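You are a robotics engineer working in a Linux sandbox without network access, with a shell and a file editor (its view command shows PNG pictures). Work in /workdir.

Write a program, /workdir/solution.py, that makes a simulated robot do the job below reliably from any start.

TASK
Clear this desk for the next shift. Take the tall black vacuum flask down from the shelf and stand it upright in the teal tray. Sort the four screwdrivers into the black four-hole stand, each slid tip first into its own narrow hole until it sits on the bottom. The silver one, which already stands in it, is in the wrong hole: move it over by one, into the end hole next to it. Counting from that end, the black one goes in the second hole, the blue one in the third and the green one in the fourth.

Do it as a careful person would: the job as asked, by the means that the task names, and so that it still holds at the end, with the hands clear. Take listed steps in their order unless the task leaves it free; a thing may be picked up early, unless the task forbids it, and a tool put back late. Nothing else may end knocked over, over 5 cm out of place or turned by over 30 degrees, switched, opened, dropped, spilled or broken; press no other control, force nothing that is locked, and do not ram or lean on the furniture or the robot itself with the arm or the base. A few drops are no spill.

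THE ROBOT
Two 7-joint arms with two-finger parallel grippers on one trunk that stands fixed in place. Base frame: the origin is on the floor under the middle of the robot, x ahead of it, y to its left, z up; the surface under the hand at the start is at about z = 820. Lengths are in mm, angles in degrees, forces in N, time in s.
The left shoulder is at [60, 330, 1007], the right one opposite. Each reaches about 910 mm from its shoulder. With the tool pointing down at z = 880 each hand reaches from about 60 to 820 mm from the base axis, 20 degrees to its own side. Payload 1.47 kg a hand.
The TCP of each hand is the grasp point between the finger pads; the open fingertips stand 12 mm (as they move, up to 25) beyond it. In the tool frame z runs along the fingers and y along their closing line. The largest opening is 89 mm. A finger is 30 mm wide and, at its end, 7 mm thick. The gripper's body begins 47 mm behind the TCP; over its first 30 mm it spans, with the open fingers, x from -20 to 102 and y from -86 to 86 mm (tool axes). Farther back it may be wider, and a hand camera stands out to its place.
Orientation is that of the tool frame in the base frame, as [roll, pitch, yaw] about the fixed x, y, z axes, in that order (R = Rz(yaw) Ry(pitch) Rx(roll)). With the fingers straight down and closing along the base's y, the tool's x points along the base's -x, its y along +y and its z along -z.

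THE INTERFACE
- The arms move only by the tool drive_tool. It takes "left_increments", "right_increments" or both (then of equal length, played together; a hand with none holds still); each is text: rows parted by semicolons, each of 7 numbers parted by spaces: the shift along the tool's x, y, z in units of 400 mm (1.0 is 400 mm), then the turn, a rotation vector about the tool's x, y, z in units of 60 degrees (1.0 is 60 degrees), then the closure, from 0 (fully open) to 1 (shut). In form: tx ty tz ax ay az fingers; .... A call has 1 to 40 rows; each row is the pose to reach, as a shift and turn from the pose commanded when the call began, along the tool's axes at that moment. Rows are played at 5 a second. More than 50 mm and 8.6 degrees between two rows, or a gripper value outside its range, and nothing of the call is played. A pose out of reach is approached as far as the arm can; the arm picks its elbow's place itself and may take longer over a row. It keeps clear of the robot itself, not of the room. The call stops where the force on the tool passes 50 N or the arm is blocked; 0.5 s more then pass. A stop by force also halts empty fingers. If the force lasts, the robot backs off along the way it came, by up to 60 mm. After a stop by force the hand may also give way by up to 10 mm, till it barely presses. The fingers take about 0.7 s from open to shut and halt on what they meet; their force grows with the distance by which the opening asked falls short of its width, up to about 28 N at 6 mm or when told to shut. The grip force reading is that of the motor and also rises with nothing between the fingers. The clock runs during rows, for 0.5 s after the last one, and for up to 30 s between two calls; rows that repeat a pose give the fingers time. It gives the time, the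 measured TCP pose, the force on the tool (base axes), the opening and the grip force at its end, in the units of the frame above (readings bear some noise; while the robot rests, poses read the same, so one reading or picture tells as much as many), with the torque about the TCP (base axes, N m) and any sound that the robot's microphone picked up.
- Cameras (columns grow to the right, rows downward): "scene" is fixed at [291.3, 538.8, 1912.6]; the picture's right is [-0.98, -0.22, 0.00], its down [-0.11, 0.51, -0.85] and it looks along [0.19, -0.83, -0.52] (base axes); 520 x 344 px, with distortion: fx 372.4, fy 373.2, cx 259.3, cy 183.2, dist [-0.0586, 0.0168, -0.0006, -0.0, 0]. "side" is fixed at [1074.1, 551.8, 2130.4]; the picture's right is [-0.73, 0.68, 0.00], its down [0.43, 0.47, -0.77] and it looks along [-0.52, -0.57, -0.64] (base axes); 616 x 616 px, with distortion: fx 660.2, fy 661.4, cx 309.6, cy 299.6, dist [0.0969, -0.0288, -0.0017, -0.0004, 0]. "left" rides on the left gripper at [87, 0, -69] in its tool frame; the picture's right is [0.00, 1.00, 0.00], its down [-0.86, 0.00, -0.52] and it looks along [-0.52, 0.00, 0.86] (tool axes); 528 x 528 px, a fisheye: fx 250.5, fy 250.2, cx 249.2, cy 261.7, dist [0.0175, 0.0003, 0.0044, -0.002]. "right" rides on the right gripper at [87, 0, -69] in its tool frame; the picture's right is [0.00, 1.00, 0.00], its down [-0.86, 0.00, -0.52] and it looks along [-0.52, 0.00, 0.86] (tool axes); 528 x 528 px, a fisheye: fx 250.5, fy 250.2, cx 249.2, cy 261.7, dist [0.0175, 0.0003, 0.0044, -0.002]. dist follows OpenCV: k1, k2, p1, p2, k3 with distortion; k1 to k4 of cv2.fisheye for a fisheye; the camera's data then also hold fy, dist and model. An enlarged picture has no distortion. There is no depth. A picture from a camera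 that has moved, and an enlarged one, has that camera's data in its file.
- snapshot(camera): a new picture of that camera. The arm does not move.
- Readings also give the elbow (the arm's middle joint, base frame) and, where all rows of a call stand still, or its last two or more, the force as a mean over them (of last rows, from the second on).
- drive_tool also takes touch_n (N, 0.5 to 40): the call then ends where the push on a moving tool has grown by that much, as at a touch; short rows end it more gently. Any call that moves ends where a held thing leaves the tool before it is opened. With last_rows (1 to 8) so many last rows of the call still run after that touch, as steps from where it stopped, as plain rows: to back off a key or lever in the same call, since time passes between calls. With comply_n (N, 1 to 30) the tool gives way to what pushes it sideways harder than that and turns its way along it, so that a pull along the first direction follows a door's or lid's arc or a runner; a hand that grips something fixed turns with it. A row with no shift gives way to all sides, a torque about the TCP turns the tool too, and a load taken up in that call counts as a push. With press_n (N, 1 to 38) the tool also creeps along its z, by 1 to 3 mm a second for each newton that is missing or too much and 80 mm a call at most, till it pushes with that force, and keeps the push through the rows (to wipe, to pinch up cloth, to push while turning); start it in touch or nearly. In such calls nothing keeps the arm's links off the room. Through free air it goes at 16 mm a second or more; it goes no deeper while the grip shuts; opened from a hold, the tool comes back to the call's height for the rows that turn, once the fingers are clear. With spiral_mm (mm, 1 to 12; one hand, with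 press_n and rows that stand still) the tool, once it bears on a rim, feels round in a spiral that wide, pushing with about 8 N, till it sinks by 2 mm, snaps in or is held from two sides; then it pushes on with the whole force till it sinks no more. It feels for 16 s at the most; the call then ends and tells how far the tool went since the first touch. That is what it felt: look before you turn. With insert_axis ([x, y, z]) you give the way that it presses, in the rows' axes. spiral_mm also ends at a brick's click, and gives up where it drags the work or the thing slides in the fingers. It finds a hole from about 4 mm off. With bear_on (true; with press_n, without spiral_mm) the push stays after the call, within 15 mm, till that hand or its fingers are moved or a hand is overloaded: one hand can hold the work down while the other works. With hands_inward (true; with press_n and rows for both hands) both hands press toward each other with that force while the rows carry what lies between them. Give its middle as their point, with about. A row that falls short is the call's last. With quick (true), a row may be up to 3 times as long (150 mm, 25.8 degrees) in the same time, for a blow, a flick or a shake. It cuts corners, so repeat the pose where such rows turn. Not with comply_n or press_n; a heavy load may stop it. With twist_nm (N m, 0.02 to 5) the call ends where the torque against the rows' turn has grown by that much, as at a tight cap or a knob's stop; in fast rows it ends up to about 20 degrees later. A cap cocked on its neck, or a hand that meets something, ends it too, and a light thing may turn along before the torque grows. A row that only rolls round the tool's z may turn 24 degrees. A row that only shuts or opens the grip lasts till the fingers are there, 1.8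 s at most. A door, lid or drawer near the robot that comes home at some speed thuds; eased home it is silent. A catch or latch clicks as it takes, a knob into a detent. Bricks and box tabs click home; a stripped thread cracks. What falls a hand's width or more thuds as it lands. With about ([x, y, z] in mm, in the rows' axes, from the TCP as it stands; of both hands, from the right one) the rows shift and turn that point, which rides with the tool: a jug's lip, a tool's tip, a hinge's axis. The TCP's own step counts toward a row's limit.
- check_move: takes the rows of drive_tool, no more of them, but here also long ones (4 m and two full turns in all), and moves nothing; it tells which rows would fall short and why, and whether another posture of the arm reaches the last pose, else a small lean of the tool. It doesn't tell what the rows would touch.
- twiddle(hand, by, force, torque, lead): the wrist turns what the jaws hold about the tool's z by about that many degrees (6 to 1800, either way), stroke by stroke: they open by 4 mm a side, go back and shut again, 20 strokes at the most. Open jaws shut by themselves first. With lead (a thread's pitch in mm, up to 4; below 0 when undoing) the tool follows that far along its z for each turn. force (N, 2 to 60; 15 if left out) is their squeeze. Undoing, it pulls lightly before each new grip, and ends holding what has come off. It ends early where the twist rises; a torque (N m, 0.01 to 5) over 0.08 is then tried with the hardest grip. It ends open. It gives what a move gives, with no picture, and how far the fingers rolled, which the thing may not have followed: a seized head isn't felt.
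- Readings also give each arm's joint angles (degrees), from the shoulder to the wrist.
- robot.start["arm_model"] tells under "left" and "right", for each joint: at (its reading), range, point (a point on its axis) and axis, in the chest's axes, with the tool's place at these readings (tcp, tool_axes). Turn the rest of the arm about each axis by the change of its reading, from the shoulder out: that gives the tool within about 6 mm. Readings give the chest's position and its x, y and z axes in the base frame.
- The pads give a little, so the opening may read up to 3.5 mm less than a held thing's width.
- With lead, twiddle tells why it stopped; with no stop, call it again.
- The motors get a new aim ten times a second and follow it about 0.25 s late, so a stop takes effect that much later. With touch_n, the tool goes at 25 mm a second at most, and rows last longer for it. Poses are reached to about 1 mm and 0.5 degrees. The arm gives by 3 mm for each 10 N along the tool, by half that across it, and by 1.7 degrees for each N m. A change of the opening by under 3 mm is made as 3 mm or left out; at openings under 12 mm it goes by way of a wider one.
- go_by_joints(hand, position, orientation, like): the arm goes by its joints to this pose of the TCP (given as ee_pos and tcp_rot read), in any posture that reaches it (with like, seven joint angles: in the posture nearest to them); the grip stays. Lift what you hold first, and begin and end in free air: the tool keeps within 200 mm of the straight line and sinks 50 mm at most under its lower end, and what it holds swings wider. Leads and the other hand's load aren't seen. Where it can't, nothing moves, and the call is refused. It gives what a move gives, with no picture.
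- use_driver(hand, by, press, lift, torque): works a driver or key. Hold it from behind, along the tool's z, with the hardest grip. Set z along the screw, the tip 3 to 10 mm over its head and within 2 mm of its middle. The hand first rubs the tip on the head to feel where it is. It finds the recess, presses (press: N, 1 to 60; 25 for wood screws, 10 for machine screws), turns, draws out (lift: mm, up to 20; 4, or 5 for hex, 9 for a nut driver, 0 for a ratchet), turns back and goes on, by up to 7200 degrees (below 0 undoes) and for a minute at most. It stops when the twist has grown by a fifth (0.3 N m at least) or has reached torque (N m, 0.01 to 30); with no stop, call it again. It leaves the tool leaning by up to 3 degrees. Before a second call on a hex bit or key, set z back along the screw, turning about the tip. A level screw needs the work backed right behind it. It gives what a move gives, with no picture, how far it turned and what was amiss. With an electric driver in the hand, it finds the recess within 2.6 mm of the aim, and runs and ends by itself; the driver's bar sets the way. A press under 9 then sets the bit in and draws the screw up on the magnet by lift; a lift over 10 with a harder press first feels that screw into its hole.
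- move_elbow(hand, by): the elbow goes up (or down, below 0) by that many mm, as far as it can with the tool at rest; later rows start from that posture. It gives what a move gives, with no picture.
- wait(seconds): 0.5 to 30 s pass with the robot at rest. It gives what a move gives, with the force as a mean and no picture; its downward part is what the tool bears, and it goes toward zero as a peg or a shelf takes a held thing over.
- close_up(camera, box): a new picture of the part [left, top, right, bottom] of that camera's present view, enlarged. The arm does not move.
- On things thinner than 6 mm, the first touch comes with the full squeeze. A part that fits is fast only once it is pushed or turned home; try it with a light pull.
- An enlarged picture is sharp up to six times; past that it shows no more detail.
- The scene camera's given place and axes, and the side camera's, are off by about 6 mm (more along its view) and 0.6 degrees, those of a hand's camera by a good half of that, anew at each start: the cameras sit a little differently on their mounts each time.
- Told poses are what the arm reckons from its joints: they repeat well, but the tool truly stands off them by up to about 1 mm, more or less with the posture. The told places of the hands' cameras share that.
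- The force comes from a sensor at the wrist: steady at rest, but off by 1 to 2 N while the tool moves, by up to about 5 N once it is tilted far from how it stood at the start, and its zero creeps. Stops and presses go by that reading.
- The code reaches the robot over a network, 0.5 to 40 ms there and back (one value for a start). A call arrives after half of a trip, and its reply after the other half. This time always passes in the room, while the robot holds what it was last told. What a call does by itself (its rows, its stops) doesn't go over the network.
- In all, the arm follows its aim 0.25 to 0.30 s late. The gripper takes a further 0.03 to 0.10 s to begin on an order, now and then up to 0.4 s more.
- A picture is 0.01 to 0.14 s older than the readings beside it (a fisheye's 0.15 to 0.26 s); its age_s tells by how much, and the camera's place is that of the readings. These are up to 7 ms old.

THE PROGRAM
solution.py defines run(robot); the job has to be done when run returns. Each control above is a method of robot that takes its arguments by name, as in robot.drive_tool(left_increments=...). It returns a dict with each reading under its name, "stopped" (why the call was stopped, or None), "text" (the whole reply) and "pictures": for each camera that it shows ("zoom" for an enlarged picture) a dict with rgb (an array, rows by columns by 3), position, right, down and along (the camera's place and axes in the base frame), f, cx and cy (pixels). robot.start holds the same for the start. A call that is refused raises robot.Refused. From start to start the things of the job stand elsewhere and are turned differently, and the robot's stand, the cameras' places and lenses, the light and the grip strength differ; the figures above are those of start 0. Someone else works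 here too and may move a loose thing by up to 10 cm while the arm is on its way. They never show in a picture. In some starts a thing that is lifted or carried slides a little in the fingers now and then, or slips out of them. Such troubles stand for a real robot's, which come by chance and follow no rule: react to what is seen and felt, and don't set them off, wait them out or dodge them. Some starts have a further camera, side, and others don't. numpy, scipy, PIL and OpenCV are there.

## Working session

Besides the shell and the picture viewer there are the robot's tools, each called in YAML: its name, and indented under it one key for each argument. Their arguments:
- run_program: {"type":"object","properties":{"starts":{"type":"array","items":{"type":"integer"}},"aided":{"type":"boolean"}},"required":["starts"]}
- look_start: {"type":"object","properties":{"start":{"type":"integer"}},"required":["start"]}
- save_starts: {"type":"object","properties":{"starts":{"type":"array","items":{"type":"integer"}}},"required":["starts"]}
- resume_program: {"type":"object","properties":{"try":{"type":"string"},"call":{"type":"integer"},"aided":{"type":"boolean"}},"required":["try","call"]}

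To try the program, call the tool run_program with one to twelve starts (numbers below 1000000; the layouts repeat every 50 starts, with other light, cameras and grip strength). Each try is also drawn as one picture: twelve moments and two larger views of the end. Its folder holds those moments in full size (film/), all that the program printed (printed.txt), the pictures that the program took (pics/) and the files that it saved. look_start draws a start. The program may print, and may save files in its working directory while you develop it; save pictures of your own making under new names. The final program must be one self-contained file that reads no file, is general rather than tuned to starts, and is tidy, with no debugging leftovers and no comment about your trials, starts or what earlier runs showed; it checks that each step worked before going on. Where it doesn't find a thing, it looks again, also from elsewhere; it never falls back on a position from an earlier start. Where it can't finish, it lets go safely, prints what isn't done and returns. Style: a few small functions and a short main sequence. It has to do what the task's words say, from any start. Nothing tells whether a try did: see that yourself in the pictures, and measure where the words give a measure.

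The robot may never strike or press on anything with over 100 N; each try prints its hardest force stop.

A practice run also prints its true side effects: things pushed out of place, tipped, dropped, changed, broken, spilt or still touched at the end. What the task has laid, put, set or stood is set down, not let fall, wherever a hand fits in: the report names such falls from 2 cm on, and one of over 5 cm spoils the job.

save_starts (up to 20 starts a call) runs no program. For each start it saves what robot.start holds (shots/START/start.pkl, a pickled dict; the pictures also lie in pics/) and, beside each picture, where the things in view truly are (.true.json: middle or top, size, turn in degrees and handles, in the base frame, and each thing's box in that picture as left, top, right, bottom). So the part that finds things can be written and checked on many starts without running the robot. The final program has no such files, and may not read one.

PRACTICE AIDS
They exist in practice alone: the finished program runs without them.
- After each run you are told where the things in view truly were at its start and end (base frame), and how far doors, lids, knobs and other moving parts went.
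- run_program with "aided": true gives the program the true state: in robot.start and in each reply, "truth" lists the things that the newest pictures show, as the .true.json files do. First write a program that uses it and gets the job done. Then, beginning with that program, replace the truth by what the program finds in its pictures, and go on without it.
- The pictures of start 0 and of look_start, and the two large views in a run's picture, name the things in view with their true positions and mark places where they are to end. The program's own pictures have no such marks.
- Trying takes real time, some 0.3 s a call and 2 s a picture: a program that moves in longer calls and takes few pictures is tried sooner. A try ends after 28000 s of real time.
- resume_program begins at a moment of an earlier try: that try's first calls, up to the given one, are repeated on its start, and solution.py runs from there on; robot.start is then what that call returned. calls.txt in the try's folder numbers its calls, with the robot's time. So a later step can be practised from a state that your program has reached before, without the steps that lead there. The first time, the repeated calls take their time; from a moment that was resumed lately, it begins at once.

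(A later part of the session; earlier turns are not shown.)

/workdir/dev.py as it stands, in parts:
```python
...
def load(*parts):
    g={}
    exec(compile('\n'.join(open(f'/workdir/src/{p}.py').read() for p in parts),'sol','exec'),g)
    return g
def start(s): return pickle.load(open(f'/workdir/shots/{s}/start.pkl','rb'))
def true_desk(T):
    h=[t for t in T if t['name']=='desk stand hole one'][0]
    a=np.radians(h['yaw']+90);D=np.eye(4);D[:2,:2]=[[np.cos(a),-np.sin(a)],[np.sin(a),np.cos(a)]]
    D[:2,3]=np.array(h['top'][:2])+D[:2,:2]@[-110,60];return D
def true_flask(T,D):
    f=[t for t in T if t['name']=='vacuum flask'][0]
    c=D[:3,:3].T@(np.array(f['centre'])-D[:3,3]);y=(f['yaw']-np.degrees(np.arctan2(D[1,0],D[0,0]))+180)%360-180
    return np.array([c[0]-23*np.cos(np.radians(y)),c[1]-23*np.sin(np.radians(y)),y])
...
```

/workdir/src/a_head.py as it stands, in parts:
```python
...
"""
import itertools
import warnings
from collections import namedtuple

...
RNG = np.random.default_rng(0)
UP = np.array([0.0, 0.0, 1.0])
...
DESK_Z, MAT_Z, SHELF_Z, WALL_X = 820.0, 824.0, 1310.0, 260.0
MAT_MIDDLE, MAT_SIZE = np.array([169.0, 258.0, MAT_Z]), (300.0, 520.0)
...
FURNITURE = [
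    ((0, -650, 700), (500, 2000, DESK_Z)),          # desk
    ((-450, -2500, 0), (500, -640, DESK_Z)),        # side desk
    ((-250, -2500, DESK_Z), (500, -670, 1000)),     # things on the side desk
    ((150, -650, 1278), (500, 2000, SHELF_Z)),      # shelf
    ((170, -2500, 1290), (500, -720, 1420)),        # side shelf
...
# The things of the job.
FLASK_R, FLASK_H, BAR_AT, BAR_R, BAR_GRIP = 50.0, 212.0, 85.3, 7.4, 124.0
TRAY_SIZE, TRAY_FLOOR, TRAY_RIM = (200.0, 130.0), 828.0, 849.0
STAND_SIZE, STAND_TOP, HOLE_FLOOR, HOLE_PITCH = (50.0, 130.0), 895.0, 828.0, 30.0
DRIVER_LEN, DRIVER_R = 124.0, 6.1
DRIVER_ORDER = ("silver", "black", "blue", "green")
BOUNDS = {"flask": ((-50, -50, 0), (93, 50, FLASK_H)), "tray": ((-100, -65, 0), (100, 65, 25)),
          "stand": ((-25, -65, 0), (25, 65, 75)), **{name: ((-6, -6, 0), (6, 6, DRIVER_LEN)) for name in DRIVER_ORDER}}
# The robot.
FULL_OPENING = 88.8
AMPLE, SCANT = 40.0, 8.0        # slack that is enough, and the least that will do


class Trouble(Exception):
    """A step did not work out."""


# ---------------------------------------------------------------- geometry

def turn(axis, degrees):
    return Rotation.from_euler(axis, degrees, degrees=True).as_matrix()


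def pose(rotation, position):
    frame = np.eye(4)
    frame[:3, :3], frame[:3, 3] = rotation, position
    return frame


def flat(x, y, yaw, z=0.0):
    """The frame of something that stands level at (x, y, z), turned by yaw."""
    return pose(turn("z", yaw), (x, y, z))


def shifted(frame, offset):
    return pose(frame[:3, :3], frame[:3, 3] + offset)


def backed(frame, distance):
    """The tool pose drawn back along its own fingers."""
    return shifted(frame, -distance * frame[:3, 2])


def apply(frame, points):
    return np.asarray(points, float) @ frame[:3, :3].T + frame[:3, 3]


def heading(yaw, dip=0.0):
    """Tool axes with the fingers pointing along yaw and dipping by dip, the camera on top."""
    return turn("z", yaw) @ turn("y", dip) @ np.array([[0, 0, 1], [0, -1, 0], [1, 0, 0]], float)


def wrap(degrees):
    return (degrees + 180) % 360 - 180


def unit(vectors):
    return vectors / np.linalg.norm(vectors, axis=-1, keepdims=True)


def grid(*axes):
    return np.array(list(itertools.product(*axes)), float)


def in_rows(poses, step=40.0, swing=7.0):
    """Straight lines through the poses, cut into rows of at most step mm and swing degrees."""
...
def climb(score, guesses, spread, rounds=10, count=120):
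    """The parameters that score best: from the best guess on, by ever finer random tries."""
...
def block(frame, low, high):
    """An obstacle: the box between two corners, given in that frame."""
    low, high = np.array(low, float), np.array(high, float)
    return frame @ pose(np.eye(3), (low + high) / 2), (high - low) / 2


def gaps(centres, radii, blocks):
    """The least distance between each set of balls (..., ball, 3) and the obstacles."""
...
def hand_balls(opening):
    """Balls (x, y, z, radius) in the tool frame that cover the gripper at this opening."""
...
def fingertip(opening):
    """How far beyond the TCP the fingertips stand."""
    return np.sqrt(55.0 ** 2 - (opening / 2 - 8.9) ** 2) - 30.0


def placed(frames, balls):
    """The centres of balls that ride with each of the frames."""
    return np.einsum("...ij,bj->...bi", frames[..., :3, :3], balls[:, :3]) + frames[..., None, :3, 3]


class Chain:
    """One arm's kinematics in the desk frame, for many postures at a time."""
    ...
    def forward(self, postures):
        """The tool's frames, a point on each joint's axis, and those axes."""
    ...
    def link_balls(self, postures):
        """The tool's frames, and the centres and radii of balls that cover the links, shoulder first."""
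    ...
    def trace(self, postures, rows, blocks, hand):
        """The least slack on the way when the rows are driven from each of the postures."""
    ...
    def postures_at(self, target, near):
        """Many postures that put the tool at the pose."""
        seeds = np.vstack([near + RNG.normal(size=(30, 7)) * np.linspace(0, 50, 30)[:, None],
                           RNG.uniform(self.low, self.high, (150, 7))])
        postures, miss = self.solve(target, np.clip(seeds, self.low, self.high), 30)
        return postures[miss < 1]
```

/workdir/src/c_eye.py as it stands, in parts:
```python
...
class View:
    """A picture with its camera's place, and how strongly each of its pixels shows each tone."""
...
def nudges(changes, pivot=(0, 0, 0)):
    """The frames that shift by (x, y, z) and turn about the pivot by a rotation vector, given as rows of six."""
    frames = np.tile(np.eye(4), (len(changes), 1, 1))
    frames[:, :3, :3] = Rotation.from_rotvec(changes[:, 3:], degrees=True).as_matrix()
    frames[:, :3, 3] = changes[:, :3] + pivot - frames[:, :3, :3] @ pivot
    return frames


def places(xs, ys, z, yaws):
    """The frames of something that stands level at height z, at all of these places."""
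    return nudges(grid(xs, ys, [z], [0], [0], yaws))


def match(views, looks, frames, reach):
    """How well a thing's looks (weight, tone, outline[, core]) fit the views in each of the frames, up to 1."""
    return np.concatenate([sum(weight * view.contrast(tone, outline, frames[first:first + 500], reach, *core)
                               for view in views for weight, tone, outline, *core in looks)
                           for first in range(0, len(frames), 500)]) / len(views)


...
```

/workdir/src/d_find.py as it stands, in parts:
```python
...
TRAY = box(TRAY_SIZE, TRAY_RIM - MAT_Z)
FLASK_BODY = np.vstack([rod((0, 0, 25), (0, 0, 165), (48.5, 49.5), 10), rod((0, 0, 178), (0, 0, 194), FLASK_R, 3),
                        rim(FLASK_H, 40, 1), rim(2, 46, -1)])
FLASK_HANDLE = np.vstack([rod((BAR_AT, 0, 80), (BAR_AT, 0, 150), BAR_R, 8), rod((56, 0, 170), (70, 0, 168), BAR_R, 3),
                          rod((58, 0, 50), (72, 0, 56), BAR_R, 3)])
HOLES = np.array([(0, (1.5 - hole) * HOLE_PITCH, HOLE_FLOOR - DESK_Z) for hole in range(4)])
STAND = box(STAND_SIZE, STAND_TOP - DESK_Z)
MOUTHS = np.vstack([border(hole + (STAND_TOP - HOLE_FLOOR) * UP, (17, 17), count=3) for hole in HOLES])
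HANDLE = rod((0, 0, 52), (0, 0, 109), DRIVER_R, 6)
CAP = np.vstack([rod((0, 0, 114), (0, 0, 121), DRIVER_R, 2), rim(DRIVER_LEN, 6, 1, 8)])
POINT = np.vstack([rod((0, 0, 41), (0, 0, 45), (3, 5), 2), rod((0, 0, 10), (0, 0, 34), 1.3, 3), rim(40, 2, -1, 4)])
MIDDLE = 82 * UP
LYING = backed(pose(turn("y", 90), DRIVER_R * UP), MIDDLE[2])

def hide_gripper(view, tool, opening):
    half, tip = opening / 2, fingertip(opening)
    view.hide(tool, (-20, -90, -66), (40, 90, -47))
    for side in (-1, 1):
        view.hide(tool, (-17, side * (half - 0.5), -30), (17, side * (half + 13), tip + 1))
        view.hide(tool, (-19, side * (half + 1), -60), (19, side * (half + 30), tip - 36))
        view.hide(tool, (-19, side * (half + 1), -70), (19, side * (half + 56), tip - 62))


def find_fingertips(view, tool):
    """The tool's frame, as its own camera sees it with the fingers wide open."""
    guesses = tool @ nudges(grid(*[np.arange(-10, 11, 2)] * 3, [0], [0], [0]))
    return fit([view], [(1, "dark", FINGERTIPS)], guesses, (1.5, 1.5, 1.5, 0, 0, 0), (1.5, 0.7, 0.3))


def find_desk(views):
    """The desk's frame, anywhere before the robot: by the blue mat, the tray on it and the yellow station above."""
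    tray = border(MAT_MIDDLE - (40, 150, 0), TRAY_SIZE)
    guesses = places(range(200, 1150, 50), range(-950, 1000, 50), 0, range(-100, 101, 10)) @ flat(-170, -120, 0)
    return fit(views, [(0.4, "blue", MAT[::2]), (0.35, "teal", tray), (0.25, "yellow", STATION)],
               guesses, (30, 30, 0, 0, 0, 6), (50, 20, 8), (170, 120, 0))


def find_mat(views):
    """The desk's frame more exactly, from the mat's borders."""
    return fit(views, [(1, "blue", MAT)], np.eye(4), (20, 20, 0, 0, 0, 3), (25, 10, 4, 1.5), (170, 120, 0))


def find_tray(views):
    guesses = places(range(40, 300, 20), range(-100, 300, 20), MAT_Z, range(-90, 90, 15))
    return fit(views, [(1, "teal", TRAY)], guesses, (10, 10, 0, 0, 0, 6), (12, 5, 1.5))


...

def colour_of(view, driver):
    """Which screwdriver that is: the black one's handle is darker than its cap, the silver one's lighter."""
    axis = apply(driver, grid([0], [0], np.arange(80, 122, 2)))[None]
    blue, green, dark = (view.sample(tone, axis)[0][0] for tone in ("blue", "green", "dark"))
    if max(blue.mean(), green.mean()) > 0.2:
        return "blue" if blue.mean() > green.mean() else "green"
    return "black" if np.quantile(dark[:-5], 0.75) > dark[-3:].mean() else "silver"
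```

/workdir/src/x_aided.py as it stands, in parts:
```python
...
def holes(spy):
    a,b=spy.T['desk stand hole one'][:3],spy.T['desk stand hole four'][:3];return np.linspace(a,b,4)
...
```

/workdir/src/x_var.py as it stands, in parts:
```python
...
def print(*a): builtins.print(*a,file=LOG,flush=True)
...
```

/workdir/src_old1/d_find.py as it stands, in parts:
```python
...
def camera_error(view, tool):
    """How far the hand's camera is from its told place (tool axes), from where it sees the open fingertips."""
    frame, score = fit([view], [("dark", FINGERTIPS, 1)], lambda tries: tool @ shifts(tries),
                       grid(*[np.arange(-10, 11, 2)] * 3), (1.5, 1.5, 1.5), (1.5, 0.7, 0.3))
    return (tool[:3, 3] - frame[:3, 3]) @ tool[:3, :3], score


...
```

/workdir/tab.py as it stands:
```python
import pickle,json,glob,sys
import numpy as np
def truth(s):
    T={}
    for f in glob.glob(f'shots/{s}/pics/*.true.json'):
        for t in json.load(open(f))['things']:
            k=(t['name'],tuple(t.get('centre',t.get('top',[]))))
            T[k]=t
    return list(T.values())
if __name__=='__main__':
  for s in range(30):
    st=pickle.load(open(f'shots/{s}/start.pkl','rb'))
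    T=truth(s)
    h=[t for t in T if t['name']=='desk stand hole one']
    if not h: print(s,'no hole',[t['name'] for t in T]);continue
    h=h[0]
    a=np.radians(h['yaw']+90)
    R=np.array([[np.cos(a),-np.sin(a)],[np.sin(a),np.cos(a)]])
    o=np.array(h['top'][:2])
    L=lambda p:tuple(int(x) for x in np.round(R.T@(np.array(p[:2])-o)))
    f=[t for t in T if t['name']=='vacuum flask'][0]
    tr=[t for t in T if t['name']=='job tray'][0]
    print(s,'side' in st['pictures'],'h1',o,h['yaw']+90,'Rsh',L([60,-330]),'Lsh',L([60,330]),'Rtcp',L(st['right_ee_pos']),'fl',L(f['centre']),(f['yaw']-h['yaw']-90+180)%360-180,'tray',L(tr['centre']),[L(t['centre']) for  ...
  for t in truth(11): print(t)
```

```bash
cd /workdir && cat > src/b_arm.py <<'E'


# ---------------------------------------------------------------- the robot

class Cell:
    """The robot at the desk, with what it has seen there."""

    def __init__(self, robot):
        self.robot, self.reply = robot, robot.start
        self.to_desk = np.eye(4)
        self.arms = self.right, self.left = Arm(self, "right"), Arm(self, "left")
        self.things, self.holes, self.view = {}, [], None

    def place_desk(self, desk):
        """From now on everything is reckoned in that frame."""
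        self.to_desk = np.linalg.inv(desk) @ self.to_desk
        for arm in self.arms:
            arm.chain = Chain(self.robot.start, arm.hand, self.to_desk)

    def obstacles(self, without=()):
        """The furniture, and the things where they were last seen."""
        return ([block(np.eye(4), *corners) for corners in FURNITURE]
                + [block(frame, *BOUNDS[name]) for name, frame in self.things.items() if name not in without])

    def room(self, way, balls, without=()):
        """How near balls that ride along the way come to any obstacle."""
        return gaps(placed(in_rows(way), balls), balls[:, 3], self.obstacles(without)).min()


class Arm:
    """One arm with its gripper and camera. It works while the other one rests where it began."""

    def __init__(self, cell, hand):
        self.cell, self.hand, self.chain = cell, hand, None
        self.home, self.opening = self.joints(), FULL_OPENING
        self.trail = []                                 # the way it has come with what it holds
        self.camera_error = Found(np.zeros(3), 0.5)
        self.view_of(cell.robot.start["pictures"][hand])

    def read(self, name):
        return np.array(self.cell.reply[f"{self.hand}_{name}"])

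    def joints(self):
        return self.read("joint angles")

    def width(self):
        return float(self.read("grip_width"))

    def tool(self):
        rotation = Rotation.from_euler("xyz", self.read("tcp_rot"), degrees=True).as_matrix()
        return self.cell.to_desk @ pose(rotation, self.read("ee_pos"))

    def fellow(self):
        return self.cell.left if self is self.cell.right else self.cell.right

    def obstacles(self, without=()):
        tools, centres, radii = self.fellow().chain.link_balls(self.fellow().home[None])
        return [*self.cell.obstacles(without), block(tools[0], (-55, -86, -150), (120, 86, 25)),
                *(block(np.eye(4), centre - radius, centre + radius) for centre, radius in zip(centres[0], radii))]

    # Looking

    def view_of(self, picture):
        """The view from the hand's camera; wide open fingertips show how far it sits from its told place."""
        view, tool = View(picture, self.cell.to_desk), self.tool()
        if self.width() > FULL_OPENING - 1:
            seen = find_fingertips(view, tool)
            if seen.score > self.camera_error.score:
                self.camera_error = Found((tool - seen.frame)[:3, 3] @ tool[:3, :3], seen.score)
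        view.frame = shifted(view.frame, tool[:3, :3] @ self.camera_error.frame)
        hide_gripper(view, tool, self.width())
        return view

    def look(self):
        self.cell.reply = self.cell.robot.snapshot(camera=self.hand)
        return self.view_of(self.cell.reply["pictures"][self.hand])

    def look_at(self, point, bearing, slope, distance, dip):
        """A view of the point from about that bearing, slope and distance."""
        changes = sorted(grid((0, 15, -15, 30, -30, 45), (0, 10, 20), (0, -50, 50)), key=lambda c: np.abs(c) @ (1, 2, 0.3))
        ways = ([viewpoint(point, bearing + swing, slope + steeper, distance + farther, dip + steeper)]
                for swing, steeper, farther in changes)
        way = self.choose((way for way in ways if self.cell.room(way, hand_balls(self.width())) > 30), lambda way: way)
        if way is None:
            raise Trouble(f"the {self.hand} hand has no place to look from")
        self.travel(way)
        return self.look()

    # Moving in straight lines

    def play(self, steps, **options):
        """One call of rows, given as poses in the present tool frame; tells why it was stopped, if it was."""
        turns = Rotation.from_matrix(steps[:, :3, :3]).as_rotvec(degrees=True)
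        rows = np.column_stack([steps[:, :3, 3] / 400, turns / 60, np.full(len(steps), 1 - self.opening / FULL_OPENING)])
        options[f"{self.hand}_increments"] = "; ".join(" ".join(f"{value:.5f}" for value in row) for row in rows)
        self.cell.reply = self.cell.robot.drive_tool(**options)
        if self.trail and self.width() < 5:
            self.trail = []
            raise Trouble(f"the {self.hand} hand lost what it held")
        return self.cell.reply["stopped"]

    def drive(self, *poses, step=35.0, **options):
        """Moves the tool through the poses; tells why it was stopped, if it was."""
        rows = in_rows([self.tool(), *poses, poses[-1]], step)[1:]
        for part in np.split(rows, range(40, len(rows), 40)):
            stopped = self.play(np.linalg.inv(self.tool()) @ part, **options)
            if self.trail:
                self.trail += list(part[:np.abs(part - self.tool()).sum((1, 2)).argmin() + 1])
            if stopped:
                return stopped
        return None

    def move(self, *poses, step=35.0):
        """As drive, through what should be free air."""
        rows = in_rows([self.tool(), *poses])
        if self.chain.trace(self.joints()[None], rows, self.obstacles(self.cell.things), hand_balls(self.width())) < -8:
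            raise Trouble(f"the {self.hand} arm has no room for its next move")
        stopped = self.drive(*poses, step=step)
        if stopped or np.linalg.norm((self.tool() - poses[-1])[:3, 3]) > 8:
            raise Trouble(f"the {self.hand} arm fell short of its aim: {stopped or 'out of reach'}")

    def height_over(self, aim):
        return (self.tool() - aim)[2, 3]

    # Gripping

    def grip(self, opening):
        self.opening = opening
        self.play(STILL)

    def seize(self, thickness):
        """Shuts the fingers on something that thick."""
        self.grip(0)
        if abs(self.width() - thickness) > 4:
            raise Trouble(f"the {self.hand} hand shut to {self.width():.0f} mm, not to {thickness:.0f}")
        self.trail = [self.tool()]

    def release(self):
        """Opens and draws back; from a handle, a little lower and level, so as not to hook it."""
        at_handle, self.trail = self.width() > BAR_R + DRIVER_R + 0.8, []
        self.grip(NARROW_OPENING)
        here, back = self.tool(), -self.tool()[:3, 2]
        if at_handle and abs(back[2]) < 0.35:
            here, back = shifted(here, -14 * UP), unit(back * (1, 1, 0))
        self.move(here, shifted(here, 75 * back), step=12)

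    def let_go(self):
        """Takes what the hand holds back the way it came, sets it down there and lets go."""
        if self.trail:
            way_back = [tool for tool in self.trail[::-1] if np.linalg.norm((tool - self.trail[0])[:3, 3]) > 20]
            way_down = [shifted(self.trail[0], height * UP) for height in (20, -10)]
            self.drive(*way_back, way_down[0])
            self.drive(way_down[1], step=4, touch_n=4)
        if self.opening == 0:
            self.release()

    # Planning

    def rate(self, way, blocks):
        """The postures from which the way can be driven, best first, and the slack that each leaves."""
        now = self.joints()
        postures = self.chain.postures_at(way[0], now)
        if not len(postures) or len(way) > 1 and not len(self.chain.postures_at(way[-2], now)):
            return postures[:0], np.zeros(0)
        slack = self.chain.trace(postures, in_rows(way), blocks, hand_balls(self.width()))
        slack = np.where(np.abs(postures[:, None] - postures).max(2) < 10, slack, np.inf).min(1)
        order = np.argsort(0.04 * np.linalg.norm(postures - now, axis=1) - np.minimum(slack, AMPLE))
        return postures[order], slack[order]

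    def choose(self, options, way_of, without=()):
        """The first option whose way leaves ample slack, else the best; None if none can be driven."""
        blocks, best, top = self.obstacles(without), None, SCANT
        for option in options:
            slack = self.rate(way_of(option), blocks)[1].max(initial=0)
            if slack > top:
                best, top = option, slack
            if top >= AMPLE - 15:
                break
        return best

    def route(self, goal):
        """Postures that lead clear of everything from the present one to the goal, or None."""
        now, blocks, balls = self.joints(), self.obstacles(), hand_balls(self.width())
        ends = self.chain.slack(np.array([now, goal]), blocks, balls, True)

        def shortfall(vias, count, margin):
            knots = np.concatenate([np.tile(now, (len(vias), 1)), vias, np.tile(goal, (len(vias), 1))], 1)
            blend = np.maximum(1 - np.abs(np.linspace(0, 3, count)[:, None] - np.arange(4)), 0)
            way = blend @ knots.reshape(-1, 4, 7)
            slack = self.chain.slack(way.reshape(-1, 7), blocks, balls, True).reshape(len(vias), -1)
            from_ends = np.stack([np.abs(way - end).max(2) for end in (now, goal)], 2)
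            return np.maximum(np.minimum(margin, (ends - 4 + from_ends).min(2)) - slack, 0), way

        def score(vias):
            lack, way = shortfall(vias, 28, AMPLE)
            return -(lack ** 2).mean(1) - 0.05 * np.linalg.norm(np.diff(way, axis=1), axis=2).sum(1)

        straight = np.concatenate([(2 * now + goal) / 3, (now + 2 * goal) / 3])
        if not shortfall(straight[None], 100, AMPLE - 10)[0].any():
            return [goal]
        for spread in (25, 50, 70):
            guesses = straight + np.tile(RNG.normal(size=(200, 7)), 2) * spread * RNG.uniform(size=(200, 1))
            vias = climb(score, guesses, spread * 0.6, rounds=9, count=60)
            if not shortfall(vias[None], 150, AMPLE - 20)[0].any():
                return [vias[:7], vias[7:], goal]
        return None

    def hop_to(self, goal):
        """Goes by the joints to the posture, in hops too short to stray from a clear route; False if there is none."""
        knots = self.route(goal)
        for a, b in zip([self.joints()] + (knots or []), knots or []):
            for posture in np.linspace(a, b, int(np.abs(b - a).max() / 35) + 2)[1:]:
                tool = np.linalg.inv(self.cell.to_desk) @ self.chain.forward(posture[None])[0][0]
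                angles = Rotation.from_matrix(tool[:3, :3]).as_euler("xyz", degrees=True)
                try:
                    self.cell.reply = self.cell.robot.go_by_joints(
                        hand=self.hand, position=tool[:3, 3].tolist(), orientation=angles.tolist(), like=posture.tolist())
                except self.cell.robot.Refused:
                    return False
                if self.cell.reply["stopped"]:
                    raise Trouble(f"the {self.hand} arm was stopped on its way: {self.cell.reply['stopped']}")
        return bool(knots)

    def rest(self):
        if np.abs(self.joints() - self.home).max() > 15 and not any(self.hop_to(self.home) for _ in range(3)):
            raise Trouble(f"the {self.hand} arm found no route out of the way")

    def travel(self, way, without=()):
        """Goes to the way's first pose, in a posture from which the rest of it can be driven."""
        self.fellow().rest()
        postures, slack = self.rate(way, self.obstacles(without))
        postures = postures[slack > 0]
        for _ in range(6):
            if len(postures) and self.hop_to(postures[0]):
                return self.move(way[0])
            postures = postures[np.abs(postures - postures[:1]).max(1) > 25]
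        raise Trouble(f"the {self.hand} arm found no clear route")
E
cat > src/e_steps.py <<'E'


# ---------------------------------------------------------------- looking the desk over

def locate_desk(cell):
    """Finds the desk frame: roughly in the first pictures, then closely by the mat."""
    views = [View(picture, cell.to_desk) for picture in cell.robot.start["pictures"].values()]
    desk = find_desk(views)
    for arm, swing in itertools.product(cell.arms, (60, -120, 60)):
        if desk.score * len(views) < 0.7:
            arm.drive(arm.tool() @ flat(0, 0, swing))
            views.append(arm.look())
            desk = find_desk(views)
    if desk.score * len(views) < 0.7:
        raise Trouble("the desk is nowhere to be seen")
    cell.place_desk(desk.frame)
    cell.things["flask"] = find_flask([View(p, cell.to_desk) for p in cell.robot.start["pictures"].values()],
                                      SHELF_PLACES, sizes=6).frame
    for bearing in (35, 60, 10):
        mat = find_mat([cell.right.look_at(MAT_MIDDLE - (60, 250, 0), bearing, 70, 430, 55)])
        if mat.score > 0.4:
            return cell.place_desk(mat.frame)
    raise Trouble("the mat is nowhere to be seen")


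def search(cell, name, finder, least):
    """Finds the thing in the last view of the desk, or else looks for it from elsewhere."""
    for lookout in (None, *LOOKOUTS):
        if lookout:
            cell.view = cell.right.look_at(*lookout)
        found = finder(cell.view)
        if found.score > least:
            cell.things[name] = found.frame
            return found.frame
    raise Trouble(f"the {name} one is nowhere to be seen" if name in DRIVER_ORDER else f"the {name} is nowhere to be seen")


def read_holes(cell, stand):
    """Notes which screwdriver stands in each hole; gives the names of those that are right down in their own."""
    cell.holes, seated = [None] * 4, []
    for hole in range(4):
        found = find_standing(cell.view, stand, hole)
        if found.score > 0.5:
            name = cell.holes[hole] = colour_of(cell.view, found.frame)
            cell.things[name] = found.frame
            if name == DRIVER_ORDER[hole] and found.frame[2, 3] < HOLE_FLOOR + 12:
                seated.append(name)
    return seated


def survey(cell):
    """Looks the desk over; gives the things that are not yet where they belong, in the order of the job."""
    last = cell.things.get("stand")
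    cell.right.grip(NARROW_OPENING)
    cell.view = cell.right.look_at((MAT_MIDDLE * (0.7, -0.4, 1) if last is None else last[:3, 3]) + 70 * UP, *STAND_VIEW)
    tray = search(cell, "tray", find_tray, 0.5)
    flask = find_flask([cell.view], tray @ places(range(-56, 57, 4), range(-20, 21, 4), TRAY_FLOOR - MAT_Z, [0]))
    in_tray = cell.things["flask"][2, 3] < TRAY_RIM and flask.score > 0.4
    stand = search(cell, "stand", lambda view: find_stand(view, last), 0.5)
    done = read_holes(cell, stand)
    if last is None and cell.holes[2] == "silver":
        cell.things["stand"] = stand @ flat(0, 0, 180)
        done = read_holes(cell, cell.things["stand"])
    for name in set(DRIVER_ORDER) - set(cell.holes):
        found = find_lying(cell.view, name, DESK_PLACES)
        if found.score > 0.7:
            cell.things[name] = found.frame
        else:
            cell.things.pop(name, None)
    return [name for name in ("flask", *DRIVER_ORDER) if name not in done + ["flask"] * bool(in_tray)]


# ---------------------------------------------------------------- the flask

Carry = namedtuple("Carry", "flask hold goal")      # the flask's frame, the tool in that frame, the flask's goal


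def locate_flask(cell):
    """Looks at the flask from its two sides: where it was last seen, or else wherever it may stand."""
    last = cell.things["flask"][:3, 3]
    for x, y, z in (last, (195, -300, SHELF_Z), (195, -480, SHELF_Z), (120, -400, DESK_Z), (130, 105, MAT_Z)):
        slope, guesses = (10, SHELF_PLACES) if z > TRAY_RIM else (35, places(range(0, 330, 4), range(-600, 290, 4), z, [0]))
        views = [cell.right.look_at((x, y, z + 110), bearing, slope, 310, max(slope - 20, 0)) for bearing in (25, -20)]
        found = find_flask(views, guesses)
        if found.score > 0.4:
            cell.things["flask"] = found.frame
            return found.frame
    raise Trouble("the flask is nowhere to be seen standing")


def carry_way(carry):
    """From before the handle, out from under all that hangs, down before the goal and onto it, and away."""
    (x, y, z), (goal_x, goal_y, goal_z) = carry.flask[:3, 3], carry.goal[:3, 3]
    yaw, goal_yaw, high = yaw_of(carry.flask), yaw_of(carry.goal), max(z + 30, 990)
    stops = [carry.flask, flat(x, y, yaw, z + 30), flat(20, y, yaw, z + 30), flat(20, y, yaw, high),
             flat(0, (y + goal_y) / 2, (yaw + goal_yaw) / 2, (high + 990) / 2), flat(10, goal_y, goal_yaw, 900),
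             shifted(carry.goal, (-22, 0, 38)), carry.goal]
    way = [stop @ carry.hold for stop in stops]
    return [backed(way[0], 90), *way, backed(way[-1], 75)]


def choose_carry(cell, arm, flask, goals):
    """How the arm can take the flask by its handle to one of the goals (x, y, z, the fingers' heading), or None."""
    side, without = np.sign(yaw_of(flask)), ("flask", "tray")
    holds = [backed(pose(heading(-90 * side, dip), (BAR_AT, 0, BAR_GRIP)), 12) for dip in (12, 0, -12)]
    carries = [Carry(flask, hold, flat(x, y, yaw + 90 * side, z)) for hold in holds for x, y, z, yaw in goals]
    return arm.choose((carry for carry in carries
                       if cell.room(carry_way(carry), hand_balls(NARROW_OPENING), without) > 6
                       and cell.room([carry.goal], FLASK_BALLS, without) > 5), carry_way, without)


def plan_carry(cell, flask):
    """An arm and its carry: into the tray, or to a place on the desk from which the other arm gets it there."""
    x, y, _ = apply(cell.things["tray"], (-10, 0, 0))
    in_tray = [(x, y, TRAY_FLOOR, yaw) for yaw in (20, 5, 30, -15, -35)]
    for arm in cell.arms:
        carry = choose_carry(cell, arm, flask, in_tray)
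        if carry:
            return arm, carry
    for x, y, yaw in RELAYS:
        carry = choose_carry(cell, cell.right, flask, [(x, y, DESK_Z, yaw)])
        if carry and choose_carry(cell, cell.left, carry.goal, in_tray):
            return cell.right, carry
    return None


def roll_flask(cell, flask):
    """Rolls the flask a little way along the wall, which turns its handle to where a hand can take it."""
    (x, y, z), yaw, arm = flask[:3, 3], yaw_of(flask), cell.right
    runs = [(np.radians(np.sign(yaw) * aim - yaw) * FLASK_R, np.sign(yaw) * aim) for aim in (100, 112, 88, 124)]
    run = next((run for run, aim in runs if z > TRAY_RIM and -555 < y - run < -172
                and plan_carry(cell, flat(WALL_X - FLASK_R, y - run, aim, z))), None)
    if run is None:
        raise Trouble("no hand can get at the flask's handle")
    run, front = np.clip(run, -35, 35), WALL_X - 2 * FLASK_R
    way = [backed(pose(heading(0, 10), (depth, y + side * run, z + 65)), fingertip(0))
           for depth, side in ((x - 120, 0.5), (x - FLASK_R - 5, 0.5), (front + 8, 0.5), (front, -1.5), (front - 70, -1.5))]
    arm.travel(way, ["flask"])
    check_flask(arm, flask)
    arm.grip(0)
    arm.move(way[1], step=20)
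    arm.drive(way[2], step=5, touch_n=12)
    arm.drive(shifted(arm.tool(), (0, -2 * run, 0)), step=4, press_n=9)
    arm.drive(backed(arm.tool(), 70), step=20)
    arm.grip(NARROW_OPENING)
    cell.things["flask"] = flat(WALL_X - FLASK_R, y - run, yaw + np.degrees(run / FLASK_R), z)


def check_flask(arm, flask):
    """A last look from close by; gives the flask's frame more exactly."""
    view = arm.look()
    found = find_flask([view], flask @ places(range(-110, 111, 4), range(-110, 111, 4), 0, [0]))
    if found.score < 0.25 or np.linalg.norm((found.frame - flask)[:3, 3]) > 10:
        raise Trouble("the flask is not where it was")
    return fit([view], FLASK_LOOKS, flask, (3, 3, 0, 0, 0, 1), (4, 2, 0.8)).frame


def move_flask(cell):
    """Takes the flask by its handle and stands it in the tray, or does what must come before that."""
    flask = locate_flask(cell)
    plan = plan_carry(cell, flask)
    if not plan:
        return roll_flask(cell, flask)
    arm, carry = plan
    arm.grip(NARROW_OPENING)
    arm.travel(carry_way(carry), ("flask", "tray"))
    before, grasp, lifted, *across, over, down, _ = carry_way(carry._replace(flask=check_flask(arm, flask)))
    arm.move(before, grasp, step=15)
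    arm.seize(2 * BAR_R)
    arm.move(lifted, step=6)
    arm.move(*across, over, step=25)
    touched = arm.drive(shifted(over, -32 * UP), shifted(down, 6 * UP), shifted(down, -8 * UP), step=4, touch_n=5)
    if not touched or arm.height_over(down) > 16:
        raise Trouble("the flask did not come down on its place")
    cell.things["flask"] = arm.tool() @ np.linalg.inv(carry.hold)
    cell.things["flask"][2, 3] = carry.goal[2, 3]
    return arm.release()


# ---------------------------------------------------------------- the screwdrivers

Sorting = namedtuple("Sorting", "driver hold stand hole swing")     # swing: the fingers' heading across the stand


def upright(stand, hole, swing):
    return stand @ pose(turn("z", swing), HOLES[hole])


def sorting_way(sorting):
    """From before the screwdriver, up, to a view of the stand, over the hole and into it, and away."""
    grasp, seated = sorting.driver @ sorting.hold, upright(*sorting[2:]) @ sorting.hold
    lookout = viewpoint(sorting.stand[:3, 3] + 75 * UP, yaw_of(sorting.stand) + sorting.swing, 65, 290, 45)
    return [backed(grasp, 85), grasp, shifted(grasp, 92 * UP), lookout, shifted(seated, 92 * UP), seated, backed(seated, 75)]


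def plan_sorting(cell, name):
    """An arm and how it takes that screwdriver, from the desk or from a wrong hole, to its own hole."""
    stand, hole = cell.things["stand"], DRIVER_ORDER.index(name)
    if cell.holes[hole] not in (None, name):
        raise Trouble(f"the {cell.holes[hole]} screwdriver is in the {name} one's hole")
    if name in cell.holes:
        hold = backed(pose(heading(0, 30), DRIVER_GRIP * UP), 10)
        options = [Sorting(upright(stand, cell.holes.index(name), swing), hold, stand, hole, swing) for swing in SWINGS]
    else:
        driver = search(cell, name, lambda view: find_lying(view, name, DESK_PLACES), 0.7)
        hold = backed(pose(heading(0), DRIVER_GRIP * UP), 19.4)
        options = [Sorting(driver, hold, stand, hole, swing) for swing in SWINGS]
    options = [option for option in options if cell.room(sorting_way(option), hand_balls(20), [name]) > -3]
    for arm in cell.arms:
        sorting = arm.choose(options, sorting_way)
        if sorting:
            return arm, sorting
    raise Trouble(f"no hand can get the {name} screwdriver to its hole")


def check_driver(cell, arm, name, sorting):
    """A last look from close by; gives the screwdriver's frame more exactly."""
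    if name in cell.holes:
        found = find_stand(arm.look(), sorting.stand)
        driver, least = upright(found.frame, cell.holes.index(name), sorting.swing), 0.3
    else:
        found = find_lying(arm.look(), name, DESK_PLACES)
        driver, least = found.frame, 0.7
    if found.score < least or np.linalg.norm(((driver - sorting.driver) @ sorting.hold)[:3], axis=0) @ (40, 0, 0, 1) > 15:
        raise Trouble(f"the {name} screwdriver is not where it was")
    return driver


def slide_in(cell, arm, sorting):
    """Looks at the stand and lowers the held screwdriver into its hole; tells whether it sits on the bottom."""
    arm.move(sorting_way(sorting._replace(stand=cell.things["stand"]))[3], step=25)
    found = find_stand(arm.look(), cell.things["stand"])
    if found.score < 0.4:
        return False
    cell.things["stand"] = found.frame
    over, seated = sorting_way(sorting._replace(stand=found.frame))[4:6]
    arm.move(over, step=25)
    touched = arm.drive(shifted(seated, -7 * UP), step=5, touch_n=4)
    if touched and arm.height_over(seated) > 15:
        arm.play(STILL, press_n=8, spiral_mm=6, insert_axis=(-UP @ seated[:3, :3]).tolist())
    if touched and -5.5 < arm.height_over(seated) < 20:
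        return True
    arm.drive(shifted(arm.tool(), -arm.height_over(over) * UP), step=15)
    return False


def sort_driver(cell, name):
    """Takes that screwdriver by its handle and slides it tip first into its hole."""
    arm, sorting = plan_sorting(cell, name)
    arm.grip(WIDE_OPENING)
    arm.travel(sorting_way(sorting))
    before, grasp, lifted = sorting_way(sorting._replace(driver=check_driver(cell, arm, name, sorting)))[:3]
    arm.move(before, grasp, step=15)
    arm.seize(2 * DRIVER_R)
    arm.move(lifted, step=15)
    if not any(slide_in(cell, arm, sorting) for _ in range(3)):
        raise Trouble(f"the {name} screwdriver did not go into its hole")
    cell.things[name] = upright(cell.things["stand"], sorting.hole, 0)
    arm.release()


# ---------------------------------------------------------------- the job

def attempt(cell, step, *arguments):
    """Does the step and gives what it gives; if it goes wrong, says so, frees the hands and gives None."""
    try:
        return step(cell, *arguments)
    except (Trouble, cell.robot.Refused) as trouble:
        print(f"Trouble: {trouble}.")
    for arm in cell.arms:
        with contextlib.suppress(Trouble, cell.robot.Refused):
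            arm.let_go()
    return None


def run(robot):
    cell, tries = Cell(robot), Counter()
    undone = ["flask", *DRIVER_ORDER]
    attempt(cell, locate_desk)
    while cell.right.chain and tries["survey"] < 3:
        seen = attempt(cell, survey)
        if seen is None:
            tries["survey"] += 1
            continue
        undone = seen
        name = next((name for name in undone if tries[name] < TRIES[name]), None)
        if name is None:
            break
        tries[name] += 1
        attempt(cell, move_flask) if name == "flask" else attempt(cell, sort_driver, name)
    print(f"Not done: {', '.join(undone)}." if undone else "Done: the flask is in the tray, the screwdrivers are sorted.")
E
python - <<'E'
s=open('/workdir/src/a_head.py').read()
s=s.replace('import itertools\nimport warnings\nfrom collections import namedtuple','import contextlib\nimport itertools\nimport warnings\nfrom collections import Counter, namedtuple')
s=s.replace('BAR_GRIP = 50.0, 212.0, 85.3, 7.4, 124.0','BAR_GRIP = 50.0, 212.0, 85.3, 7.4, 128.0').replace('DRIVER_LEN, DRIVER_R = 124.0, 6.1','DRIVER_LEN, DRIVER_R, DRIVER_GRIP = 124.0, 6.1, 103.0')
s=s.replace('''FULL_OPENING = 88.8
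''','''FULL_OPENING, WIDE_OPENING, NARROW_OPENING = 88.8, 38.0, 29.0
CAMERA = np.array([87.0, 0.0, -69.0])
STILL = np.tile(np.eye(4), (4, 1, 1))
''')
s=s.replace('''that will do
''','''that will do

# Choices, the preferred first. A view is (point, bearing, slope, distance, the fingers' dip).
STAND_VIEW = (15, 50, 320, 40)
LOOKOUTS = [((110, -200, 860), 40, 55, 340, 35), ((110, -400, 830), 0, 65, 320, 45), ((130, 30, 860), 40, 50, 340, 35)]
RELAYS = [(100, -450, -15), (70, -430, -20), (130, -420, -15), (70, -500, -25)]
SWINGS = (85, 75, 65, 50, 100, 0, 20, -20, -85)
TRIES = {"flask": 9, **dict.fromkeys(DRIVER_ORDER, 4)}
''')
s=s.replace('''def wrap(degrees):
    return (degrees + 180) % 360 - 180
''','''def viewpoint(point, bearing, slope, distance, dip):
    """The tool pose in which the hand's camera looks at the point along that bearing, down that slope."""
    axes = heading(bearing, dip)
    return pose(axes, point - distance * heading(bearing, slope)[:, 2] - axes @ CAMERA)


def yaw_of(frame):
    return np.degrees(np.arctan2(frame[1, 0], frame[0, 0]))
''')
open('/workdir/src/a_head.py','w').write(s)
s=open('/workdir/src/d_find.py').read()
a=s.index('def find_tray');b=s.index('def colour_of')
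s=s[:a]+'''def find_tray(view):
    guesses = places(range(40, 300, 20), range(-100, 300, 20), MAT_Z, range(-90, 90, 15))
    return fit([view], [(1, "teal", TRAY)], guesses, (10, 10, 0, 0, 0, 6), (12, 5, 1.5))


def find_stand(view, last):
    """The stand, the same way round as when it was last seen."""
    yaw = 0 if last is None else yaw_of(last)
    anywhere = places(range(20, 240, 10), range(-330, 120, 10), DESK_Z, yaw + np.arange(-84, 90, 12))
    return max((fit([view], [(0.5, "dark", STAND), (0.5, "dark", MOUTHS)], guesses, (5, 5, 0, 0, 0, 4), (6, 3, 0.8))
                for guesses in (anywhere, last) if guesses is not None), key=lambda found: found.score)


def find_flask(views, guesses, sizes=3):
    """The flask standing upright at one of the guessed places; its handle may point anywhere."""
    likely = guesses[np.argsort(-match(views, FLASK_LOOKS[:1], guesses, sizes))[:25]]
    frame = fit(views, FLASK_LOOKS, likely[:, None] @ places([0], [0], 0, range(0, 360, 3)),
                (2, 2, 0, 0, 0, 3), (3, 1.5, 0.8)).frame
    return Found(frame, match(views, [(1, "dark", FLASK_BODY)], frame[None], 3)[0])


def find_lying(view, name, guesses):
    """The screwdriver of that colour, lying on the desk."""
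    looks = [(0.5, name.replace("silver", "black"), HANDLE), (0.5, "dark", np.vstack([HANDLE, CAP]))]
    rough = fit([view], looks, guesses @ LYING, (0, 4, 5, 6, 0, 0), (5, 2), MIDDLE).frame
    ends = [fit([view], looks + [(0.2, "dark", POINT)], rough @ flip, (0, 1, 4, 2, 0, 0), (2, 0.7), MIDDLE)
            for flip in nudges(grid([0], [0], [0], [0, 180], [0], [0]), MIDDLE)]
    frame, score = max(ends, key=lambda found: found.score)
    return Found(frame, score * (colour_of(view, frame) == name))


def find_standing(view, stand, hole):
    """The screwdriver in that hole, which may lean a little or not be right down."""
    guesses = stand @ pose(np.eye(3), HOLES[hole]) @ nudges(grid([0], [0], range(0, 40, 5), (-2, 0, 2), (-2, 0, 2), [0]))
    return fit([view], [(1, "dark", CAP)], guesses, (0, 0, 2, 0.5, 0.5, 0), (3, 1))


'''+s[b:]
s=s.replace('''HOLES = np''','''FLASK_LOOKS = [(0.5, "dark", FLASK_BODY), (0.5, "dark", FLASK_HANDLE, FLASK_R + 3)]
FLASK_BALLS = grid([0], [0], [FLASK_R + 10, FLASK_H / 2], [FLASK_R])
HOLES = np''')
s=s.replace('''

def hide_gripper''','''SHELF_PLACES = places(range(140, 225, 4), range(-620, -130, 4), SHELF_Z, [0])
DESK_PLACES = places(range(6, 240, 8), range(-560, 0, 8), DESK_Z, range(0, 180, 12))


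def hide_gripper''')
open('/workdir/src/d_find.py','w').write(s)
E
cat > t7.py <<'E'
# offline planning test with true places
from dev import *
g=load('a_head','c_eye','d_find','b_arm','e_steps');globals().update(g)
class Rob:
    class Refused(Exception):pass
    def __init__(s,st): s.start=st
def mk(s):
    st=start(s);T=truth(s);D=true_desk(T);c=Cell(Rob(st));c.place_desk(D)
    c.things={'flask':flat(*true_flask(T,D),SHELF_Z),'tray':flat(130,105,0,824),'stand':flat(110,-105,0,820)}
    c.things['silver']=upright(c.things['stand'],1,0);c.holes=[None,'silver',None,None]
    for k,n in enumerate(DRIVER_ORDER[1:]): c.things[n]=flat(18,-225-50*k,180,820)@LYING
    return c
def best(arm,way,wo=()):
    return arm.rate(way,arm.obstacles(wo))[1].max(initial=-99)
if __name__=='__main__':
  for s in (0,3,5,8,11):
    c=mk(s);a=c.right;print('start',s,'cam',a.camera_error,c.left.camera_error)
    for name,P,(b,sl,d,dip) in (('mat',MAT_MIDDLE-(60,250,0),(35,70,430,55)),('stand',(110,-105,890),STAND_VIEW),('stand',(110,-105,890),(15,50,270,40)),('stand',(110,-105,890),(15,45,270,35)),('fl',(200,-200,1420),(0,10,310,0)),('fl',(200,-450,1420),(0,10,310,0))):
        out=[]
        for sw in (-20,0,15,25,45):
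            w=[viewpoint(np.array(P),b+sw,sl,d,dip)];out.append((round(best(a,w)),round(c.room(w,hand_balls(30)))))
        print('  ',name,(b,sl,d,dip),viewpoint(np.array(P),b,sl,d,dip)[:3,3],out)
E
python t7.py
```

```text
start 0 cam Found(frame=array([-1.3, -0.7, -1.6]), score=np.float64(0.7715335110698934)) Found(frame=array([0., 0., 0.]), score=0.5)
   mat (35, 70, 430, 55) [ -37.4  -94.5 1121.6] [(100, 105), (97, 87), (100, 68), (100, 54), (30, 28)]
   stand (15, 50, 320, 40) [ -91.6 -159.  1024.1] [(76, 186), (68, 180), (55, 169), (57, 167), (74, 156)]
   stand (15, 50, 270, 40) [ -60.6 -150.7  985.8] [(85, 145), (56, 140), (60, 129), (56, 123), (95, 117)]
   stand (15, 45, 270, 35) [ -68.  -152.7  970.1] [(73, 139), (41, 127), (43, 114), (49, 113), (86, 113)]
   fl (0, 10, 310, 0) [ -36.3 -200.  1386.8] [(100, 72), (100, 109), (100, 127), (88, 114), (100, 104)]
   fl (0, 10, 310, 0) [ -36.3 -450.  1386.8] [(93, 143), (85, 174), (92, 163), (100, 149), (100, 107)]
start 3 cam Found(frame=array([-3.1,  2.2,  1.5]), score=np.float64(0.9170110966323738)) Found(frame=array([0., 0., 0.]), score=0.5)
   mat (35, 70, 430, 55) [ -37.4  -94.5 1121.6] [(91, 105), (70, 87), (61, 68), (65, 54), (48, 28)]
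   stand (15, 50, 320, 40) [ -91.6 -159.  1024.1] [(63, 186), (45, 180), (11, 169), (15, 167), (53, 156)]
   stand (15, 50, 270, 40) [ -60.6 -150.7  985.8] [(49, 145), (35, 140), (11, 129), (6, 123), (43, 117)]
   stand (15, 45, 270, 35) [ -68.  -152.7  970.1] [(56, 139), (33, 127), (-22, 114), (-18, 113), (44, 113)]
   fl (0, 10, 310, 0) [ -36.3 -200.  1386.8] [(52, 72), (88, 109), (70, 145), (70, 142), (81, 107)]
   fl (0, 10, 310, 0) [ -36.3 -450.  1386.8] [(65, 156), (85, 174), (68, 163), (84, 149), (100, 107)]
start 5 cam Found(frame=array([-0.4,  1. ,  0.2]), score=np.float64(0.8900309171444626)) Found(frame=array([0., 0., 0.]), score=0.5)
   mat (35, 70, 430, 55) [ -37.4  -94.5 1121.6] [(85, 105), (69, 87), (65, 68), (78, 54), (48, 28)]
   stand (15, 50, 320, 40) [ -91.6 -159.  1024.1] [(49, 186), (39, 180), (28, 169), (31, 167), (56, 156)]
   stand (15, 50, 270, 40) [ -60.6 -150.7  985.8] [(63, 145), (30, 140), (13, 129), (37, 123), (73, 117)]
   stand (15, 45, 270, 35) [ -68.  -152.7  970.1] [(48, 139), (1, 127), (-13, 114), (25, 113), (59, 113)]
   fl (0, 10, 310, 0) [ -36.3 -200.  1386.8] [(95, 72), (81, 109), (68, 145), (71, 133), (89, 107)]
   fl (0, 10, 310, 0) [ -36.3 -450.  1386.8] [(66, 156), (74, 174), (73, 163), (100, 149), (100, 107)]
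start 8 cam Found(frame=array([ 0.9,  1.7, -1.5]), score=np.float64(0.8773800607828054)) Found(frame=array([0., 0., 0.]), score=0.5)
   mat (35, 70, 430, 55) [ -37.4  -94.5 1121.6] [(96, 105), (76, 87), (70, 68), (75, 54), (47, 28)]
   stand (15, 50, 320, 40) [ -91.6 -159.  1024.1] [(61, 186), (48, 180), (37, 169), (38, 167), (61, 156)]
   stand (15, 50, 270, 40) [ -60.6 -150.7  985.8] [(57, 145), (29, 140), (32, 129), (27, 123), (66, 117)]
   stand (15, 45, 270, 35) [ -68.  -152.7  970.1] [(54, 139), (35, 127), (-7, 114), (12, 113), (54, 113)]
   fl (0, 10, 310, 0) [ -36.3 -200.  1386.8] [(93, 72), (87, 109), (69, 145), (66, 133), (90, 96)]
   fl (0, 10, 310, 0) [ -36.3 -450.  1386.8] [(75, 147), (58, 174), (72, 163), (82, 149), (100, 107)]
start 11 cam Found(frame=array([ 3.2,  1.1, -2.3]), score=np.float64(0.9686930543505543)) Found(frame=array([-0.5,  1.3,  1.1]), score=np.float64(0.7583920259616618))
   mat (35, 70, 430, 55) [ -37.4  -94.5 1121.6] [(32, 105), (100, 87), (100, 68), (95, 54), (-99, 28)]
   stand (15, 50, 320, 40) [ -91.6 -159.  1024.1] [(26, 186), (100, 180), (100, 169), (100, 167), (100, 156)]
   stand (15, 50, 270, 40) [ -60.6 -150.7  985.8] [(48, 145), (100, 140), (100, 129), (100, 123), (100, 117)]
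   stand (15, 45, 270, 35) [ -68.  -152.7  970.1] [(71, 139), (100, 127), (100, 114), (100, 113), (100, 113)]
   fl (0, 10, 310, 0) [ -36.3 -200.  1386.8] [(-11, 72), (100, 109), (100, 145), (100, 123), (100, 61)]
   fl (0, 10, 310, 0) [ -36.3 -450.  1386.8] [(100, 118), (100, 147), (100, 151), (100, 144), (100, 107)]
```

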